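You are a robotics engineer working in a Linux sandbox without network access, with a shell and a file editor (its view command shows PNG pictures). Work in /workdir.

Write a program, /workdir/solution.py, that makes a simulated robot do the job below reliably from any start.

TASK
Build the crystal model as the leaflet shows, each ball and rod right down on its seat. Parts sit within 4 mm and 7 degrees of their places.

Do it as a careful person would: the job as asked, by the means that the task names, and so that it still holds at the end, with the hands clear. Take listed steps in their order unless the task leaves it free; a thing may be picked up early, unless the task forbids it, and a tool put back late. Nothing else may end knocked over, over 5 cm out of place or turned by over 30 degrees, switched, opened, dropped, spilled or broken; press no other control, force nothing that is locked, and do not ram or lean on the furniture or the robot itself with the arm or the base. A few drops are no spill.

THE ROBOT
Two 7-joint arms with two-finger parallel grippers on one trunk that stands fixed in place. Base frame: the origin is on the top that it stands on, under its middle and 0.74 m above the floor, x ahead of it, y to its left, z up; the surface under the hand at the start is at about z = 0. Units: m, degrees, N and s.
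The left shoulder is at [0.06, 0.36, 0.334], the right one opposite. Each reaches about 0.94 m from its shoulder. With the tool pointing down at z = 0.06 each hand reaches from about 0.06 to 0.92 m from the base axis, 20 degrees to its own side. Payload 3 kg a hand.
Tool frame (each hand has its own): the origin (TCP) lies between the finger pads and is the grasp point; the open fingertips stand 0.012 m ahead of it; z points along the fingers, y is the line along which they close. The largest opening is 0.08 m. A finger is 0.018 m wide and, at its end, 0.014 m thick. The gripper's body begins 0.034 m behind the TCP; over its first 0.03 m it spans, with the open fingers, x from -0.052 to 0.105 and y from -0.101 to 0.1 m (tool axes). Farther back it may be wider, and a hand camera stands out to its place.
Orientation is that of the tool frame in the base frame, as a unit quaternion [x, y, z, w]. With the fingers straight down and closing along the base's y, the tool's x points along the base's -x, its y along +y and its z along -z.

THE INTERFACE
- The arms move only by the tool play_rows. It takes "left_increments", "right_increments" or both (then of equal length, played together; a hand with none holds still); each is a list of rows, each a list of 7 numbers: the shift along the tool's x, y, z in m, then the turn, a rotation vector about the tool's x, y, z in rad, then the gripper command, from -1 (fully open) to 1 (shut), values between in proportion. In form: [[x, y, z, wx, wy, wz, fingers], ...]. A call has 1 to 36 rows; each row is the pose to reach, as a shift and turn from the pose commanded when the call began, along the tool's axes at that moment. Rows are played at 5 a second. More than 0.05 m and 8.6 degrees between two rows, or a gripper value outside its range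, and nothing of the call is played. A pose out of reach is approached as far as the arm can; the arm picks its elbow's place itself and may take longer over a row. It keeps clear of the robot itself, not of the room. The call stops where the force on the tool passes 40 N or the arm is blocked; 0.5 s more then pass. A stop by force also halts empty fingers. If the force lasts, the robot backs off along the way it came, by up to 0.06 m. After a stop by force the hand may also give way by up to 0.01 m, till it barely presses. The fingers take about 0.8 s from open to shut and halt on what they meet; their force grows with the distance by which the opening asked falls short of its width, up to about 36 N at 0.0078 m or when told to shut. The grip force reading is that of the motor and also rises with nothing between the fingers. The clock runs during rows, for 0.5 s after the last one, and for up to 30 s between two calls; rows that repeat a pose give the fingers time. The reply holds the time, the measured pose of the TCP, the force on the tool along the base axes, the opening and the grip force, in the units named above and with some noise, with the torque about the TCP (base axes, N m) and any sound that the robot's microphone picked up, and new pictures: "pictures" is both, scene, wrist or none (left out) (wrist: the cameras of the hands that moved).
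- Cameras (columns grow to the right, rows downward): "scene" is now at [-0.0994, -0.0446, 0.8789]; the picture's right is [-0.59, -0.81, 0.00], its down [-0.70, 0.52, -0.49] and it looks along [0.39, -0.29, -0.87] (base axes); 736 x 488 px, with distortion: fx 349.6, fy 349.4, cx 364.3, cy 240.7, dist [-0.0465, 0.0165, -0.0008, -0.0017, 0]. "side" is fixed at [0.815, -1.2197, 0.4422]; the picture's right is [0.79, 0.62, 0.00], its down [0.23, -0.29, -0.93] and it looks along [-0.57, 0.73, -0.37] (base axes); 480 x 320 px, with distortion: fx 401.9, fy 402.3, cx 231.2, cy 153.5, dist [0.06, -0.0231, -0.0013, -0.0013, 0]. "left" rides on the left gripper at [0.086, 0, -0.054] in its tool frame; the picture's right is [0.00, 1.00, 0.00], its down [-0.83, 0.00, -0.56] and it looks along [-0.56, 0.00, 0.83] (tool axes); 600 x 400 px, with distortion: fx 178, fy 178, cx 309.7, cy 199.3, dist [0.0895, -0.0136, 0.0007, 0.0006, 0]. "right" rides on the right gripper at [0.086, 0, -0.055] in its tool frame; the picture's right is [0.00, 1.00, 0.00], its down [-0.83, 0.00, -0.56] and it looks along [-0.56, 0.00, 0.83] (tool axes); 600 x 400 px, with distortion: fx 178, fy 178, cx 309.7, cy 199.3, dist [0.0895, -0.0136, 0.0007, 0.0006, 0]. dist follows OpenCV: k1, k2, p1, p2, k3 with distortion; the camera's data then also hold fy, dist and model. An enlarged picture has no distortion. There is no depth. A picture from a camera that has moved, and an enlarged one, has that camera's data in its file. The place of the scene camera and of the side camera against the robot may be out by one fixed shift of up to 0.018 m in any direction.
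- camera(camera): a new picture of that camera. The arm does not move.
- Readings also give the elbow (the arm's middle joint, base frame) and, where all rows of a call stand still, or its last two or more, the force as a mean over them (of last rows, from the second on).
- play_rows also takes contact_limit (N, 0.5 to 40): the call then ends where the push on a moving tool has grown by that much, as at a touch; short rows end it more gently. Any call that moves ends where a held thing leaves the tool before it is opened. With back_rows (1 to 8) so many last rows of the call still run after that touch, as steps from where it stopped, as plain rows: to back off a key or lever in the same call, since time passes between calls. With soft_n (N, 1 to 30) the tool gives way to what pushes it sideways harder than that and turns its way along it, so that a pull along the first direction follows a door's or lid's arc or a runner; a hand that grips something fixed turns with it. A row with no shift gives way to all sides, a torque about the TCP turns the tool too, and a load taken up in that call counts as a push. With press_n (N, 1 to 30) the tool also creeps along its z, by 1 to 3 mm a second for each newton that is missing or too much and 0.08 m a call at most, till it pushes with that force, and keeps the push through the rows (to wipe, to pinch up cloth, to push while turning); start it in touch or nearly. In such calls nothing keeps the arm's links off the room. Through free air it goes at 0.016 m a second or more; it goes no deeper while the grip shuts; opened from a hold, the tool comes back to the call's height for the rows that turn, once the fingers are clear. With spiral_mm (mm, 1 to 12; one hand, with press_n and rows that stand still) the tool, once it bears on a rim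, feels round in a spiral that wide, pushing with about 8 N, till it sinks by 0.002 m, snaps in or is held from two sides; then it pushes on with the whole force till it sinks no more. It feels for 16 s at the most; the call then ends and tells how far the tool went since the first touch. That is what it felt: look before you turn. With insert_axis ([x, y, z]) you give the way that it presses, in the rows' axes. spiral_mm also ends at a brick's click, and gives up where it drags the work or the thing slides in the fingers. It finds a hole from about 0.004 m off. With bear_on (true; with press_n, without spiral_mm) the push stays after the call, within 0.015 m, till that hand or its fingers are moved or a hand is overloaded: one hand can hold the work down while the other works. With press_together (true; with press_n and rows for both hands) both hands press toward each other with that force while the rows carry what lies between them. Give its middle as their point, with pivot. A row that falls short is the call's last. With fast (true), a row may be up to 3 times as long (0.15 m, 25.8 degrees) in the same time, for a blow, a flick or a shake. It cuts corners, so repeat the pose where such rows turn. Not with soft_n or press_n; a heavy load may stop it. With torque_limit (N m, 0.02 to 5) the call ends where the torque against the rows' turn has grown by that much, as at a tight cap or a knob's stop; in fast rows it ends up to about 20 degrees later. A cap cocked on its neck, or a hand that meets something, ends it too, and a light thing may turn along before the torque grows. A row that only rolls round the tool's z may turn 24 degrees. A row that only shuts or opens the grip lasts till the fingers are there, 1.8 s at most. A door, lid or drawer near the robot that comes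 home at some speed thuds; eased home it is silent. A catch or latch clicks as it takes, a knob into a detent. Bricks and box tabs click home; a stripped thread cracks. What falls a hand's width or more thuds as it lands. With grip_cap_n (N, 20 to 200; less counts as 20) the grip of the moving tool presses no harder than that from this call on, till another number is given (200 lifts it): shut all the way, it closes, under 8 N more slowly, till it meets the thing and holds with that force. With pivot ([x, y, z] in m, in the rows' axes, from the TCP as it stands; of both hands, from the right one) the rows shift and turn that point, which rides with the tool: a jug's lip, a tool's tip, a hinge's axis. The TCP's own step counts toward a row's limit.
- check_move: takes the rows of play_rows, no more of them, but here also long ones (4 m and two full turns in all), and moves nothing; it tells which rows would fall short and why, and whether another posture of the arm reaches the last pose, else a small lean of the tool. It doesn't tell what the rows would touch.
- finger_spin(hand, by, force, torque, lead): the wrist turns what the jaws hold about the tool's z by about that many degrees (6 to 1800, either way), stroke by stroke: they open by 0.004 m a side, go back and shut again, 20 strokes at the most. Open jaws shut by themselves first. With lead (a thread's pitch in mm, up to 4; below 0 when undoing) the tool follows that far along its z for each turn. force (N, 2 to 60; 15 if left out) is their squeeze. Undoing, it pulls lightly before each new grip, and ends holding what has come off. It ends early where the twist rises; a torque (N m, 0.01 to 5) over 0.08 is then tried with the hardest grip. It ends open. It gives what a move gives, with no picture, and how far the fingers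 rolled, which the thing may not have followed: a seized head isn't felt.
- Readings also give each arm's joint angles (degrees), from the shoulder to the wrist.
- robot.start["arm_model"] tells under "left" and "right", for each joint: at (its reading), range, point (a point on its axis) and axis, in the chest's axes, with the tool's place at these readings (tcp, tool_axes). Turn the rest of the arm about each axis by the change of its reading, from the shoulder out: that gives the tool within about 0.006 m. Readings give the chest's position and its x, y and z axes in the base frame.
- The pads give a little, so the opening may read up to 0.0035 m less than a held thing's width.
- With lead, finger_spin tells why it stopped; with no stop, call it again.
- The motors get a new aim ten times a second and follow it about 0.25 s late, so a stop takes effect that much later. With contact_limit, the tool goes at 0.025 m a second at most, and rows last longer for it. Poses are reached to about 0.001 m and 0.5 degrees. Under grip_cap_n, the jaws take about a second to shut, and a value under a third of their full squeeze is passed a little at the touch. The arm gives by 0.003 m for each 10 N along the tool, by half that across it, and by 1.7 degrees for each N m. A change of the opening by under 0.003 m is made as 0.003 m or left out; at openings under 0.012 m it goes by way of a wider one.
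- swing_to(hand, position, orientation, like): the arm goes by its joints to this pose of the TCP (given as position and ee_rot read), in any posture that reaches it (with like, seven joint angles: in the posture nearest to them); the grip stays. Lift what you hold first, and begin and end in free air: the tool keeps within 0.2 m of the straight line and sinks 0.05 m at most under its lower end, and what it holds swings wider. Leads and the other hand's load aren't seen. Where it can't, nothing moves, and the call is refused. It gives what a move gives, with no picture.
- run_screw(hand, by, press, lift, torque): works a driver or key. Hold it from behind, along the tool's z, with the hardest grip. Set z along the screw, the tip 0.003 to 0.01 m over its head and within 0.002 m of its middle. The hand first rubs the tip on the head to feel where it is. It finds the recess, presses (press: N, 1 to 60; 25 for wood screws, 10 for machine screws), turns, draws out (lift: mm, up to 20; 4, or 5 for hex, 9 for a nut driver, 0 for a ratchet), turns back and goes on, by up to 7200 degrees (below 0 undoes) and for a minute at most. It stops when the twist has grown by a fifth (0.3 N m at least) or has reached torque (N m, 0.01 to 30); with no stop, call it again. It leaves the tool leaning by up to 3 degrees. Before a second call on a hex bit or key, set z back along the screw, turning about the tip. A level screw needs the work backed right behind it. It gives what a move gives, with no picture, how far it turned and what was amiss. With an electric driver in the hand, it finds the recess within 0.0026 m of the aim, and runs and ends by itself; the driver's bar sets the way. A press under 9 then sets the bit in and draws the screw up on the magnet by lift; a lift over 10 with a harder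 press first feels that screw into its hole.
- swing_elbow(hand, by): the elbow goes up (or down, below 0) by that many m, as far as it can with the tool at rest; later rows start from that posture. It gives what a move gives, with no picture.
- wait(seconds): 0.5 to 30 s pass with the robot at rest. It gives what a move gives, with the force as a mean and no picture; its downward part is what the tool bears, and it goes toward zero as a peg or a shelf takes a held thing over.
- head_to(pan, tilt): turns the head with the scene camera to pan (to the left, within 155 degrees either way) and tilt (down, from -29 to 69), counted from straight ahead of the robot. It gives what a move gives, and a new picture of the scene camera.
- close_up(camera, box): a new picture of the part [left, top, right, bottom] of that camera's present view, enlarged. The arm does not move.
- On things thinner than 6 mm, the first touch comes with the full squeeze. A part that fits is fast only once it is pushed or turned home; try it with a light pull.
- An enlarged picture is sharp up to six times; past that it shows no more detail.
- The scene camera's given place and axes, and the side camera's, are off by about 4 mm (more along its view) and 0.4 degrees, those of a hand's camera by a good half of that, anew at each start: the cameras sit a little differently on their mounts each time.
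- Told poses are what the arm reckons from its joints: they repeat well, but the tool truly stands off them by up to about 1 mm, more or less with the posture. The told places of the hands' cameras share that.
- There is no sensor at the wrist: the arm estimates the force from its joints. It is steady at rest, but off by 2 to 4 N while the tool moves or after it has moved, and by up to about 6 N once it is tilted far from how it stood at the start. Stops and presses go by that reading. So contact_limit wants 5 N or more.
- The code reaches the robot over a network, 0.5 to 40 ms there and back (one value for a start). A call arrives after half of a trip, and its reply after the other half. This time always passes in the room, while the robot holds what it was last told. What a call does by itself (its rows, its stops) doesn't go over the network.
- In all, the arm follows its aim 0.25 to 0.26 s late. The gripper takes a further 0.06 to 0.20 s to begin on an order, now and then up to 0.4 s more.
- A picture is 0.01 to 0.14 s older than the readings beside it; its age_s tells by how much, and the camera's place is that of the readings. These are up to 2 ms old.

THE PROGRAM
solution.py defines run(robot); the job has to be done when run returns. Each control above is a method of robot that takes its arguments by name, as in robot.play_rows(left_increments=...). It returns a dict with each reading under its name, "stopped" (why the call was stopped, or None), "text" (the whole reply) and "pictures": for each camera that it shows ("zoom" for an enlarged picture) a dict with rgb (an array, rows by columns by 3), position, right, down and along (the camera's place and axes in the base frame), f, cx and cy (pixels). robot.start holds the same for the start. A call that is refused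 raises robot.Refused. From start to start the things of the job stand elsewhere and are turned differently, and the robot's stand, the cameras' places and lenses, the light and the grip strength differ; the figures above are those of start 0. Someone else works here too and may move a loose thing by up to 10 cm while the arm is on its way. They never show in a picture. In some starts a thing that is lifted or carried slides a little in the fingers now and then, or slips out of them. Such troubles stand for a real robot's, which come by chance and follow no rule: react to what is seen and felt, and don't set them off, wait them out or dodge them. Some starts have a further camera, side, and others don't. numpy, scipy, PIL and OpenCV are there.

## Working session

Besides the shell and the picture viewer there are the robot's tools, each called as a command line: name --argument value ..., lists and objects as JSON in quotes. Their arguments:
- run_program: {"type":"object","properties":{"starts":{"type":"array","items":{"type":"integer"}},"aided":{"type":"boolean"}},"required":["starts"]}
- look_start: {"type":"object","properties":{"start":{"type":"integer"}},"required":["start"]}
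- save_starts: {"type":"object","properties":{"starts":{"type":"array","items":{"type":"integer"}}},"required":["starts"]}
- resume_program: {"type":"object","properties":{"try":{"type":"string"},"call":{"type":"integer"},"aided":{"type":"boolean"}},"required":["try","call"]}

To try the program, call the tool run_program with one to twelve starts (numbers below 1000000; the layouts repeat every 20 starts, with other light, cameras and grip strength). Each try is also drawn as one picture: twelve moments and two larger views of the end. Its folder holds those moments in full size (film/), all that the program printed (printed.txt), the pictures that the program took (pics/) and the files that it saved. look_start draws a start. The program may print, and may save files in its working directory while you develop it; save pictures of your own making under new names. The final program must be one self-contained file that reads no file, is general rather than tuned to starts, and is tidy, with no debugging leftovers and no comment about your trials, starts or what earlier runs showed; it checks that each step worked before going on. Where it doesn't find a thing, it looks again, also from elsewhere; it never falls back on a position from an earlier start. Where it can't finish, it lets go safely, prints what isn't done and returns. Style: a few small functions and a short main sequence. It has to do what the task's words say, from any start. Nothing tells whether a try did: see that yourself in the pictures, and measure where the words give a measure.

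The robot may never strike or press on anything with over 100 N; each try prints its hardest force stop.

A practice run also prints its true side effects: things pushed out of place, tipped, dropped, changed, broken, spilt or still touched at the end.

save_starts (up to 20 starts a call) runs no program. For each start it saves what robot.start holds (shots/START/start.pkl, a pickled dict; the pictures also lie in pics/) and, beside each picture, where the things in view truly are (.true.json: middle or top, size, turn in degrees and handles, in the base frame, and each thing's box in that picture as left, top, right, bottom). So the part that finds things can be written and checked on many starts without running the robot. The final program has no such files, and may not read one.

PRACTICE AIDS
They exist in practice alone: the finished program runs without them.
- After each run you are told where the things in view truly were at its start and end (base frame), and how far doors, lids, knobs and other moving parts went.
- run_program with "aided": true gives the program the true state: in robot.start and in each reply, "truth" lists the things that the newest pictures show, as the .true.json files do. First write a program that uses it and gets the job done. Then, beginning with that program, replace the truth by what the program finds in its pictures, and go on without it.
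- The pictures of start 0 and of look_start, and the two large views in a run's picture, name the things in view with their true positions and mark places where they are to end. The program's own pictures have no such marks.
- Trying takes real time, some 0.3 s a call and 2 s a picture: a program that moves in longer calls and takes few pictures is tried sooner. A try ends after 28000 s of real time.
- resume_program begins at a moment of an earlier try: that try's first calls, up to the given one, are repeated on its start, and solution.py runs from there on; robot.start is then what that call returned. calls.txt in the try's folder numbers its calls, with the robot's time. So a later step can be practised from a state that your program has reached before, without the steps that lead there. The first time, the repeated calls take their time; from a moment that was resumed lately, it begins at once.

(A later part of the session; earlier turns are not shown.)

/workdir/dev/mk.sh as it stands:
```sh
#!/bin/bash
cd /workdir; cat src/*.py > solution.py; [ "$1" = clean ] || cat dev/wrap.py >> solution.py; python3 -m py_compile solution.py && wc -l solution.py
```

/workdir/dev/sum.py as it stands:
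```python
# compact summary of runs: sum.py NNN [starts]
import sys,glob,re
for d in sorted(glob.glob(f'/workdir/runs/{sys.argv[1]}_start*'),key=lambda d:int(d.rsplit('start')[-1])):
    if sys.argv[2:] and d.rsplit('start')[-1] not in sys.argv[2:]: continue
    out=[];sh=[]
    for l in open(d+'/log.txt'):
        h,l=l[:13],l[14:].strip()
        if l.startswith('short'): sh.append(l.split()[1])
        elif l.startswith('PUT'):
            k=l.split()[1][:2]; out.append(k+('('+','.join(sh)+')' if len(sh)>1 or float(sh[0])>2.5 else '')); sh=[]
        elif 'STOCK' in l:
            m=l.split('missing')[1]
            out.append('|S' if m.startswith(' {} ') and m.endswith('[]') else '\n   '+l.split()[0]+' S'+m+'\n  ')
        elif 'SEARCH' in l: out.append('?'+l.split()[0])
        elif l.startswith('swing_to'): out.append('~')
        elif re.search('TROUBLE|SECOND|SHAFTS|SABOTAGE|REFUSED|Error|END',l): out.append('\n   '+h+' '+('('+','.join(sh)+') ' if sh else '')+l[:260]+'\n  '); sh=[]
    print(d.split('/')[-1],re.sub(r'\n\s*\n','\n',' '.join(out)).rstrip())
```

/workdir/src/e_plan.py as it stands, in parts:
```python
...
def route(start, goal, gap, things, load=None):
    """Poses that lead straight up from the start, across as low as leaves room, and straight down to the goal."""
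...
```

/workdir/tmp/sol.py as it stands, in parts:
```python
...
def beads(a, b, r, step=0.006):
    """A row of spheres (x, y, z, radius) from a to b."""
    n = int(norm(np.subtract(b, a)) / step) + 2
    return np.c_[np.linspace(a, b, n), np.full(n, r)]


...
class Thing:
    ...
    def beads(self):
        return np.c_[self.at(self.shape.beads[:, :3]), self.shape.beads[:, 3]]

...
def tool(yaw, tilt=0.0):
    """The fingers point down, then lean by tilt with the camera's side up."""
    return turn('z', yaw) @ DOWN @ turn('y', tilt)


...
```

```bash
cd /workdir; cat src/e_plan.py src/f_job.py
```

```text
# ---------------------------------------------------------------- choosing grips and ways

OPENING = {'green ball': 0.05, 'red ball': 0.048, 'stemmed ball': 0.048, 'centre rod': 0.024, 'corner rod': 0.024,
           'frame': 0.02}


def clearance(P, R, gap, things, load=None):
    """For each pose, the room that the gripper and its load have among the things; flat tops count 2 mm more."""
    boxes, spheres = hand_boxes(gap), np.vstack([t.beads() for t in things])
    spheres = spheres[box_distance(spheres[:, :3], (P.min(axis=0), P.max(axis=0))) < 0.33]
    local = spheres[:, :3] @ R - P[:, None] @ R
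    pose, sphere = np.nonzero((np.abs(local[..., 0] - 0.025) < 0.13) & (np.abs(local[..., 1]) < 0.15) & (local[..., 2] < 0.06))
    room = np.full(len(P), 0.04)
    np.minimum.at(room, pose, np.min([box_distance(local[pose, sphere], box) for box in boxes], axis=0) - spheres[sphere, 3])
    own = np.vstack([np.c_[block(*box), np.full(8, -0.002)] for box in boxes] + ([load.beads()] if load else []))
    for bead in load.beads()[::2] if load else ():
        room = np.minimum(room, np.min(norm(local - bead[:3]) - spheres[:, 3], axis=1, initial=1) - bead[3])
    points = P[:, None] + own[:, :3] @ R.transpose(0, 2, 1)
    heights = [points[..., 2]] + [box_distance(t.local(points), t.shape.box) for t in things if t.shape.box is not None]
    return np.minimum(room, np.min(np.array(heights) - own[:, 3], axis=(0, 2)))


def strain(P, R):
    """How awkward each pose is for the arm: 0 for an easy one, infinite beyond its travel."""
    wrist, yaw = radius(P - WRIST * R[..., 2]), wrist_yaw(P, R)
    cost = (np.maximum(0.3 - wrist, 0) / 0.03) ** 2 + (np.maximum(wrist - 0.68, 0) / 0.05) ** 2 + ((yaw - 40) / 150) ** 4
    possible = (wrist > 0.262) & (yaw > -98) & (yaw < 178) & (R[:, 2, 2] < 0.3) & (np.abs(R[:, 2, 1]) < 0.55)
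    return np.where(possible, cost + 3 * np.abs(R[:, 2, 1]), np.inf)


def hand_poses(load, part, things):
    """The poses that have the load where that part is and can be reached from above, each after its cost."""
    if part.kind == 'frame':
        turns = part.R @ turn('z', np.arange(0, 360, 90)[:, None])
    else:
        slant = turn('z', heading(part.axis)) @ turn('y', angle(part.axis, UP))
        turns = slant @ turn('z', np.arange(0, 360, 10)[:, None])
    if part.kind != 'stemmed ball' and part.axis[2] < 0.9:      # either end can be its top
        turns = np.vstack([turns, turns @ turn('x', 180)])
    R = turns @ load.R.T
    P = part.p - R @ load.p
    cost = strain(P, R)
    P, R, cost = P[cost < np.inf], R[cost < np.inf], cost[cost < np.inf]

    def room(among, lifts):
        stack = np.vstack([P + lift * UP for lift in lifts]), np.vstack([R] * len(lifts))
        return clearance(*stack, OPENING[part.kind], among).reshape(len(lifts), -1).min(axis=0)

    if not len(P):
        return []
    free = room([t for t in things if t is not part], (0, 0.02, 0.05))
    cost += 3 * (np.maximum(0.014 - free, 0) / 0.01) ** 2 + 5 * (free < 0.004)
    good = (free > 0.002) & (room([part], (0.006, 0.012, 0.02, 0.03)) > 0.001)
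    return [(cost[i], (P[i], R[i])) for i in np.argsort(cost) if good[i]]


def holds(kind):
    """The ways in which the fingers can hold a part of that kind, as its poses in the tool's axes."""
    shape, part = SHAPES[kind], Thing(kind, np.zeros(3))
    spots, tilts, rolls, depths = [(0, 0, shape.hold)], range(-72, 100, 6), (0, -10, 10, -18, 18), (0.003, 0.008)
    if shape.hold:
        rolls, depths = [0], [0.003, 0.007]
    if kind == 'frame':
        spots, tilts, rolls, depths = [(0, 0.07, 0), (0, -0.07, 0)], (0, 8, 15, 28), [0], (0.003, 0.0095)
    turns = [tool(0, tilt) @ turn('x', roll) for tilt in tilts for roll in rolls]
    return [part.seen_from(spot - depth * R[:, 2], R) for R in turns for spot in spots for depth in depths]


def awkwardness(load):
    """A hold is the worse the more the hand leans, the shallower it is and the less of the load the camera sees."""
    cost = (angle(load.axis, -UP) / 60) ** 2 + 0.3 * (load.axis[0] < -0.1)
    cost += 0.5 * (load.at([0, 0, load.shape.hold])[2] > 0.006)
    if load.shape.stems:
        tilt = np.degrees(np.arctan2(load.axis[0], -load.axis[2]))
        cost += np.clip((tilt - 19) / 8, 0, 2) ** 2
    return cost


def yaw_cost(a, b):
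    return abs(wrist_yaw(*a) - wrist_yaw(*b)) / 400


def transfers(parts, goal, things):
    """Plans (cost, part, grip, load, placing) to bring a part to the goal; parts maps each to a cost of its own."""
    fixed = [t for t in things if t not in parts or norm(t.p - goal.p) > 0.12]
    options = [(load, hand_poses(load, goal, fixed)[:3]) for load in holds(goal.kind)]
    options = sorted((o for o in options if o[1]), key=lambda o: awkwardness(o[0]) + o[1][0][0])
    plans, counts = [], dict.fromkeys(parts, 0)
    for (load, placings), part in itertools.product(options, parts):
        if counts[part] < 14:
            grips = hand_poses(load, part, things)[:3]
            counts[part] += bool(grips)
            plans += [(parts[part] + awkwardness(load) + a + b + yaw_cost(grip, placing), part, grip, load, placing)
                      for a, grip in grips for b, placing in placings]
    return sorted(plans, key=lambda plan: plan[0])


def seat_pose(load, goal, R):
    """The pose of the hand, turned as little as can be from R, that has its load at the goal."""
    R = align(R @ load.axis, goal.axis) @ R
    if load.kind == 'frame':
        R = turn('z', (heading(goal.R[:, 0]) - heading(R @ load.R[:, 0]) + 45) % 90 - 45) @ R
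    return goal.p - R @ load.p, R


def route(start, goal, gap, things, load=None):
    """Poses that lead straight up from the start, across as low as leaves room, and straight down to the goal."""
    lowest = max(start[0][2], goal[0][2])
    for z in np.arange(lowest, max(0.42, lowest + 0.001), 0.015):
        across = sweep(start, goal, z)
        if clearance(*map(np.array, zip(*across)), gap, things, load).min() > 0.028:
            break
    return across[:1] + across + across[-1:] + [goal]


# ---------------------------------------------------------------- the bench


@dataclass
class Bench:
    """What is known of the table: the plates, the loose parts and the parts on their seats."""
    arm: Arm
    plates: dict = field(default_factory=dict)
    loose: list = field(default_factory=list)
    built: dict = field(default_factory=dict)

    @property
    def things(self):
        return [*self.plates.values(), *self.built.values(), *self.loose]

    def goal(self, seat):
        return Thing(seat.kind, self.plates[seat.plate].at(seat.spot), self.plates[seat.plate].R)

    def next_seats(self):
        """The empty seats of the first unfinished step; the nearest, where the arm needs most room, comes first."""
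        empty = next(filter(None, ([seat for seat in step if seat not in self.built] for step in LEAFLET)), [])
        return sorted(empty, key=lambda seat: radius(self.goal(seat).p))

    def spare_seats(self, kinds):
        free = [seat for seat in SPARE if seat.kind in kinds and all(distance(self.goal(seat), t) > 0.003 for t in self.loose)]
        return sorted(free, key=lambda seat: -radius(self.goal(seat).p))[:3]

    def route(self, goal):
        return route(self.arm.pose, goal, max(self.arm.opening, self.arm.gap), self.things, self.arm.load)

    def travel(self, goal):
        self.arm.move(self.route(goal), 0.03 if self.arm.load else 0.045)


def visit(bench, spots, z):
    """Bring the camera over each of these spots that the arm can reach."""
    arm, R = bench.arm, tool(0, 19)
    for spot in spots if arm.pose[0][1] < np.mean(spots, axis=0)[1] else spots[::-1]:
        way = bench.route((np.r_[spot, z] - R @ arm.eye.p, R))
        if arm.reaches(way):
            arm.move(way)
            yield spot


def overview(bench, attempt):
    """Pictures of the whole work area from above; each attempt takes them from other places."""
    spots = np.array([(0.31, -0.95), (0.37, -0.75), (0.31, -0.55), (0.37, -0.35), (0.31, -0.13)])
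    spots += ((0, 0), (0.06, 0.06), (0.02, -0.06), (0.14, 0))[attempt % 4]
    views = [bench.arm.picture(box) for _ in visit(bench, spots, 0.45) for box in ((170, 0, 430, 173), (170, 75, 430, 248))]
    if len(views) < 6:
        raise Trouble('the arm could not look over the table')
    return views


def second_look(bench, part):
    """A part that isn't upright, as enlarged pictures from three sides show it; or None."""
    spots = np.array([(0.02, -0.1), (0.14, 0), (0.02, 0.1)]) + (max(part.p[0], 0.2), part.p[1])
    views = [bench.arm.look(extent(part, 0.025)) for _ in visit(bench, spots, 0.4)]
    others = [t for t in bench.things if t is not part]
    if len(views) < 2:
        return part
    if part.shape.radius:
        return identify(Thing(part.shape.colour, part.p), views, others)
    return next((rod for share, rod in find_shafts(views, others) if share > 0.65), None)


def calibrate(bench, views):
    """Find how the camera sits on the hand, from views of the base from several sides."""
    arm, base = bench.arm, find_square(views, 'base', [])
    if not base:
        raise Trouble('the base was not found')
    close = []
    for yaw, tilt in ((-95, 30), (-30, 42), (45, 30)):
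        way = bench.route(arm.viewpoint(base.p, yaw, tilt, 0.4))
        if arm.reaches(way):
            arm.move(way)
            close.append(arm.look(base.at(base.shape.marks[0][0]), 10))
    for reach in (0.006, 0.002):
        fit([base], close + views, [base], (0.005, 0.005, 0.001), (0, 0, 2), reach, mount=arm.mount)


def standing_rods(bench, views):
    """The corner rods that stand in the rack or on a seat that still counts as empty."""
    places = [bench.goal(seat) for seat in SPARE + bench.next_seats() if seat.kind == 'corner rod']
    rods = [rod for rod in places if all(distance(rod, t) > 0 for t in bench.loose)]
    return [rod for rod in rods if fit([rod], views, bench.things + [rod], (0.001, 0.001, 0.0005), 0, 0.002) > 0.5]


def missing(bench, kind):
    """How many parts of that kind are not accounted for."""
    wanted = sum(seat.kind == kind for step in LEAFLET for seat in step)
    return wanted - sum(t.kind == kind for t in bench.things + bench.arm.held())


def leaflet_wall(tray):
    """The leaflet leans back behind the tray; this slab stands in front of wherever it may be."""
    R, foot = turn('y', 68), np.array([tray.at(tray.shape.marks[0][0])[:, 0].min() - 0.015, -0.75, 0])
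    return Thing('leaflet', foot - R @ [0.14, 0, 0.1], R)


def find_plates(bench, views, scene):
    plates = {kind: find_square(views, kind, scene) for kind in ('base', 'rack', 'tray')}
    for kind, plate in plates.items():
        if not plate:
            raise Trouble(f'the {kind} was not found')
    if bench.plates:
        quarters = np.round((heading(bench.plates['base'].R[:, 0]) - heading(plates['base'].R[:, 0])) / 90)
        plates['base'].R = plates['base'].R @ turn('z', 90 * quarters)
    bench.plates = dict(plates, leaflet=leaflet_wall(plates['tray']))


def take_stock(bench, views):
    """Work out from these views where everything is, and that the seated parts are still on their seats."""
    balls = [ball for colour in CHROMA for ball in find_balls(views, colour)]
    find_plates(bench, views, balls)
    built = {seat: bench.goal(seat) for seat in bench.built}
    balls = [b for b in balls if all(norm(b.p - t.p) > 0.012 for t in built.values() if t.shape.radius)]
    scene = [*bench.plates.values(), *built.values(), *balls]
    bench.built = {seat: bench.goal(seat) for seat, part in built.items() if fit([part], views, scene, 0.001, 0.5) > 0.3}
    bench.loose = list(filter(None, (identify(ball, views, [t for t in scene if t is not ball]) for ball in balls)))
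    if missing(bench, 'frame'):
        bench.loose += filter(None, [find_frame(views, bench.things)])
    bench.loose += standing_rods(bench, views)


def survey(bench, attempt):
    bench.arm.unwind(40)
    views = overview(bench, attempt)
    if not bench.arm.mount.any():
        calibrate(bench, views)
    take_stock(bench, views)
    bench.loose = list(filter(None, [second_look(bench, t) if t.shape.radius and t.axis[2] < 0.9999 else t for t in bench.loose]))
    for _, rod in find_shafts(views, bench.things)[:4] if missing(bench, 'corner rod') > 0 else ():
        if missing(bench, 'corner rod') > 0:
            bench.loose += filter(None, [second_look(bench, rod)])


# ---------------------------------------------------------------- looking closely

def close_ups(arm, thing):
    """Enlarged pictures of a part: of its ball, its ends or its eyes."""
    shape = thing.shape
    heights = [0] * bool(shape.radius) + [0.014 - shape.foot] * bool(shape.stems) + [shape.foot - 0.01] * bool(shape.hold)
    spots = [((0, 0, z), 0.02) for z in heights] or [((*at, 0), 0.035) for at in CORNERS]
    return [arm.look(thing.at(spot) + r * np.vstack([np.eye(3), -np.eye(3)])) for spot, r in spots]


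def spot_part(bench, part):
    """Look again where a loose part lies."""
    before, level = part.copy(), part.axis[2] > 0.9999 and part.kind != 'frame'
    share = fit([part], close_ups(bench.arm, part), bench.things, (0.002, 0.002, 0.0007), 0.3 if level else 3)
    if share < 0.4 or norm(part.p - before.p) > 0.007:
        raise Trouble(f'the {part.kind} is not where it was')


def slips(bench, part, views):
    """Guesses at how a part may lie after it has slid or swung in the fingers."""
    p, R = bench.arm.pose
    if part.shape.width < 0.02:
        shifts = ([-s * part.axis for s in np.arange(-0.012, 0.037, 0.006)] if part.shape.hold else
                  [R @ (x, 0, z) for x in np.arange(-0.024, 0.025, 0.008) for z in (0, 0.005)])
        return [part.moved(shift).seen_from(p, R).moved(p, R @ turn('y', pitch))
                for shift in shifts for pitch in range(-24, 25, 8)]
    ball = Thing(part.shape.colour, part.p)
    fit([ball], views, bench.things + [ball], 0.005, 0, 0.008)
    part, ways = Thing(part.kind, ball.p, part.R), WAYS[angle(WAYS, part.axis) < 50]
    if part.shape.stems:
        return aim_stem(part, views, bench.things, ways)
    return [aim_bore(part, views, bench.things, ways)[0]] + [part.turned(R @ turn('y', a) @ R.T) for a in range(-45, 46, 10)]


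def spot_load(bench):
    """Look how the part lies in the fingers; where it isn't as expected, search for it."""
    arm = bench.arm

    def match(part, views, slack=1):
        return fit([part], views, bench.things + [part], slack * np.array([0.0012, 0.0007, 0.0012]),
                   slack * np.array([1.5, 2, 1.5]), 0.003 + 0.001 * slack, arm.pose[1])

    part, = arm.held()
    share = match(part, close_ups(arm, part))
    if share < 0.78:
        views = [arm.look(extent(part, 0.025))]
        other = max(slips(bench, arm.held()[0], views), key=lambda guess: match(guess, views, 3))
        other_share = match(other, close_ups(arm, other), 2)
        if other_share > share + 0.05:
            part, share = other, other_share
    if share < 0.4:
        raise Trouble(f'the {part.kind} was not made out in the fingers')
    arm.load = part.seen_from(*arm.pose)


def spot_seat(bench, seat):
    """Look again where the seat's plate stands with all that is on it, most closely at the seat."""
    arm, goal, plate = bench.arm, bench.goal(seat), bench.plates[seat.plate]
    socket, before = goal.p - (goal.shape.foot - seat.depth) * UP, plate.p
    views = [arm.look(extent(plate)), arm.look(socket + block([-0.03] * 3, [0.03, 0.03, 0.01]))]
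    body = [plate] + [part for other, part in bench.built.items() if other.plate == seat.plate]
    share = fit(body, views, bench.things + arm.held(), (0.002, 0.002, 0.0007), (0, 0, 0.7))
    if share < 0.4 or norm(plate.p - before) > 0.006:
        raise Trouble(f'the {plate.kind} is not where it was')
    if goal.shape.stems:
        fit(body, views[1:], bench.things + arm.held(), (0.001, 0.001, 0), 0, 0.0015, near=socket)


# ---------------------------------------------------------------- taking and seating a part

def urgency(bench, part):
    """A cost for each part: those that have strayed onto the base go first, then those that crowd the frame."""
    on_base = np.abs(bench.plates['base'].local(part.p)[:2]).max() < 0.12
    return -10 * on_base + sum(30 * norm(part.p - t.p) for t in bench.loose if t.kind == 'frame' and not part.shape.stems)


def choose_pick(bench, targets):
    """A part, a grip, the pose above that, and the load it makes, for the first of the seats that one can get to."""
    for seat in targets:
        parts = {t: urgency(bench, t) for t in bench.loose if t.kind == seat.kind}
        for _, part, grip, load, placing in transfers(parts, bench.goal(seat), bench.things)[:60:2]:
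            above = raised(grip, max(extent(part, 0.035)[:, 2].max() - grip[0][2], 0.05))
            others = [t for t in bench.things if t is not part]
            onward = route(above, raised(placing, seat.depth + 0.04), 0.04, others, load)
            if bench.arm.reaches(bench.route(above) + [grip] * 3 + onward + [placing] * 3):
                return part, grip, above, load
    raise Trouble(f'no {targets[0].kind} was found that can be brought to its seat')


def take(bench, targets):
    """Pick up a part for one of these seats."""
    arm = bench.arm
    part, grip, above, load = choose_pick(bench, targets)
    arm.opening = OPENING[part.kind]
    bench.travel(above)
    hand, planned = Thing('hand', *grip).seen_from(part.p, part.R), load.moved(*grip).seen_from(part.p, part.R)
    spot_part(bench, part)
    hand = hand.moved(part.p, part.R)
    arm.move([raised((hand.p, hand.R), 0.025)], 0.02)
    arm.move([(hand.p, hand.R)], 0.005, contact_limit=10)
    arm.grip(0)
    if abs(arm.gap + 0.0015 - part.shape.width) > 0.003:
        raise Trouble(f'the fingers missed the {part.kind}')
    bench.loose.remove(part)
    arm.load = planned.moved(part.p, part.R).seen_from(*arm.pose)
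    arm.load.p[1] = load.p[1]
    arm.move([raised(arm.pose, 0.012), raised(arm.pose, 0.05)], 0.012)


def carry(bench, targets):
    """Bring the load to above the first of these seats that it can get to; returns that seat."""
    arm = bench.arm
    spot_load(bench)
    for seat in (seat for seat in targets if seat.kind == arm.load.kind):
        options = hand_poses(arm.load, bench.goal(seat), bench.things)
        for _, pose in sorted(options, key=lambda option: option[0] + yaw_cost(option[1], arm.pose))[:12]:
            above = raised(pose, seat.depth + 0.04)
            if arm.reaches(bench.route(above) + [pose] * 3):
                bench.travel(above)
                return seat
    raise Trouble(f'the {arm.load.kind} cannot be brought to a seat as it is held')


def line_up(bench, seat, nudge):
    """Bring the load to just above its seat by sight, nudged toward the camera; returns the pose that seats it."""
    arm = bench.arm
    for height in (0.012, 0.003):
        spot_load(bench)
        spot_seat(bench, seat)
        p, R = seat_pose(arm.load, bench.goal(seat), arm.pose[1])
        if clearance(p[None], R[None], OPENING[seat.kind], bench.things)[0] < 0:
            raise Trouble(f'there is no room to seat the {seat.kind} as it is held')
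        pose = p + nudge * unit(R @ arm.eye.p * [1, 1, 0]), R
        arm.move([raised(pose, seat.depth + height + 0.005), raised(pose, seat.depth + height)], 0.008)
    return pose


def press_home(bench, seat, pose):
    """Lower the load till it bears firmly; returns how far short of its seat it then is."""
    arm = bench.arm
    for limit in (12, 24):
        if not arm.follow([raised(pose, -0.01)], 0.003, contact_limit=limit):
            return np.inf
        short = arm.pose[0][2] - pose[0][2]
        if not 0.002 < short < seat.depth - 0.003:
            break
    if short < 0.005:
        spot_load(bench)
        part, = arm.held()
        short = max(norm(part.p - bench.goal(seat).p), angle(part.axis, UP) / 2000)
    return short


def put(bench, seat):
    """Put the load on its seat, let it go and see that it sits there."""
    arm, side = bench.arm, 1
    for nudge in (0, 0.0015, -0.0015, 0.003, -0.003):
        pose = line_up(bench, seat, side * nudge)
        short = press_home(bench, seat, pose)
        if short < 0.0035:
            break
        if not nudge and short < seat.depth:
            side = -1
        arm.move([raised(arm.pose, 0.012), raised(pose, seat.depth + 0.025)], 0.008)
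    else:
        raise Trouble(f'the {seat.kind} did not go onto its seat')
    arm.load, part = None, bench.goal(seat)
    bench.loose.append(part)
    arm.grip(OPENING[seat.kind])
    arm.move([raised(arm.pose, 0.01), raised(arm.pose, 0.06)], 0.015)
    share = fit([part], close_ups(arm, part), bench.things, (0.001, 0.001, 0.002), 1.5)
    if share < 0.45 or norm(part.p - bench.goal(seat).p) > 0.0035:
        raise Trouble(f'the {seat.kind} does not sit on its seat')
    if seat in SPARE:
        raise Trouble(f'the {seat.kind} had to be set down on the way')
    bench.loose.remove(part)
    bench.built[seat] = bench.goal(seat)


# ---------------------------------------------------------------- the job

def park_left_arm(robot):
    p, R = np.array(robot.start['left_position']), Rot.from_quat(robot.start['left_ee_rot']).as_matrix()
    way = (np.array([0.45, 0.3, 0.35]) - p) @ R
    n = int(norm(way) / 0.04) + 1
    robot.play_rows(left_increments=[[*(way * k / n).tolist(), 0, 0, 0, -1] for k in range(1, n + 1)])


def build(bench, regrip):
    """Fill the empty seats in the leaflet's order. A part still held from a failed attempt may be gripped anew."""
    arm = bench.arm
    while empty := bench.next_seats():
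        spare = bench.spare_seats({thing.kind for thing in empty + arm.held()})
        targets = spare + empty if arm.load and regrip else empty + spare
        if not arm.load:
            arm.unwind(70)
            take(bench, targets)
        put(bench, carry(bench, targets))


def back_off(arm):
    """Get clear of the work after a trouble."""
    with suppress(Trouble):
        if not arm.load:
            arm.grip(max(arm.gap + 0.008, 0.024))
        arm.follow([raised(arm.pose, 0.06)], 0.015)


def let_go(bench):
    """Set down what is still in the fingers: on a spare seat, or else gently where it is."""
    arm = bench.arm
    with suppress(Trouble):
        if arm.load:
            put(bench, carry(bench, bench.spare_seats([arm.load.kind])))
    with suppress(Trouble):
        if arm.load:
            arm.follow([raised(arm.pose, -arm.pose[0][2])], 0.005, contact_limit=8)
    arm.load = None
    back_off(arm)


def run(robot):
    park_left_arm(robot)
    bench = Bench(Arm(robot))
    for attempt in range(20):
        try:
            survey(bench, attempt)
            if not bench.next_seats():
                print('The model is built.')
                return
            build(bench, regrip=attempt % 2 == 0)
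        except Trouble as trouble:
            print(f'Looking again: {trouble}.')
            back_off(bench.arm)
    let_go(bench)
    print('Not on its seat:', ', '.join(seat.kind for step in LEAFLET for seat in step if seat not in bench.built))
```

```bash
cd /workdir; python3 - <<'E'
import re
p='src/e_plan.py'; s=open(p).read()
s=s.replace("np.vstack([t.beads() for t in things])\n    spheres = spheres[box","np.vstack([np.zeros((0, 4))] + [t.beads() for t in things])\n    spheres = spheres[box")
open(p,'w').write(s)
E
dev/mk.sh; python3 - <<'E'
import sys; sys.path.insert(0,'/workdir')
import os; os.chdir('/workdir/tmp')
src=''.join(open('/workdir/src/'+f).read() for f in sorted(os.listdir('/workdir/src')) if f.endswith('.py'))
import types; m=types.ModuleType('m'); sys.modules['m']=m; exec(src,m.__dict__)
import numpy as np
print(len(m.route((np.array([.37,-.38,.35]),m.tool(0)),(np.array([.4,-.9,.4]),m.tool(0,19)),0.08,[])))
E
```

```text
1411 solution.py
22
```

run_program --starts '[6]' --aided true

```text
start 6: the program ran to its end; ended at 707 s after 645 calls; force stops 0; side effects: none; picture: runs/016_start6/film.png
truly, at the start (base frame, m): crystal model base middle [0.326, -0.485, 0.018], turned -82.0 degrees; green ball middle [0.424, -0.874, 0.025], turned 94.0 degrees; green ball middle [0.42, -0.82, 0.025], turned 94.0 degrees; green ball middle [0.413, -0.713, 0.025], turned 94.0 degrees; green ball middle [0.41, -0.659, 0.025], turned 94.0 degrees; green ball middle [0.369, -0.878, 0.025], turned 94.0 degrees; green ball middle [0.362, -0.77, 0.025], turned 94.0 degrees; green ball middle [0.359, -0.716, 0.025], turned 94.0 degrees; green ball middle [0.355, -0.662, 0.025], turned 94.0 degrees; red ball middle [0.417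, -0.766, 0.025], turned 94.0 degrees; red ball middle [0.365, -0.824, 0.025], turned 94.0 degrees; square frame middle [0.244, -0.777, 0.021], turned 94.0 degrees; stemmed red ball middle [0.385, -0.32, 0.073], turned 90.0 degrees; corner rod middle [0.265, -0.32, 0.075], turned 90.0 degrees; stemmed red ball middle [0.385, -0.26, 0.073], turned 90.0 degrees; corner rod middle [0.265, -0.26, 0.075], turned 90.0 degrees
truly, at the end (base frame, m): crystal model base middle [0.326, -0.485, 0.018], turned -82.0 degrees; green ball middle [0.267, -0.564, 0.18], turned 84.0 degrees; green ball middle [0.405, -0.545, 0.041], turned 112.0 degrees; green ball middle [0.385, -0.406, 0.18], turned 131.0 degrees; green ball middle [0.246, -0.426, 0.181], turned 124.0 degrees; green ball middle [0.406, -0.544, 0.18], turned -175.0 degrees; green ball middle [0.247, -0.426, 0.041], turned -165.0 degrees; green ball middle [0.266, -0.565, 0.041], turned 104.0 degrees; green ball middle [0.385, -0.406, 0.041], turned 145.0 degrees; red ball middle [0.325, -0.485, 0.181], turned 114.0 degrees; red ball middle [0.326, -0.485, 0.041], turned 125.0 degrees; square frame middle [0.326, -0.485, 0.16], turned 98.0 degrees; stemmed red ball middle [0.256, -0.495, 0.069], turned 60.0 degrees; corner rod middle [0.405, -0.545, 0.107], turned 50.0 degrees; stemmed red ball middle [0.336, -0.554, 0.069], turned 10.0 degrees; corner rod middle [0.385, -0.406, 0.107], turned 59.0 degrees
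Looking again: the green ball slipped out of the fingers.
The model is built.
```

```bash
cd /workdir; ls runs | tail -5; python3 dev/sum.py 016; ls runs/016_start6
```

```text
014_start7
015_start11
015_start6
015_start7
016_start6
016_start6 |S gr ~ gr re 
   [ 112  165.1] TROUBLE in carry : the green ball slipped out of the fingers
   #29 S {} built 3 ['green ball (375.6 -784.1 27.1) tilt 80 head 73 true-est (0.4 0.1 -0.1) tilt 80']
   [ 143  211.2] #30 SECOND green ball (375.9 -783.7 27.5) tilt 80 head 73 true-est (0.1 -0.3 -0.5) tilt 80
   gr gr ce st ?#70 st st st co co co co ~ fr gr gr re gr ?#181 ?#184 ?#188 ?#192 gr |S 
   [ 645  706.4] END cpu 93
calls.txt
film
film.png
log.txt
pics
printed.txt
rec.pkl
solution.py
```

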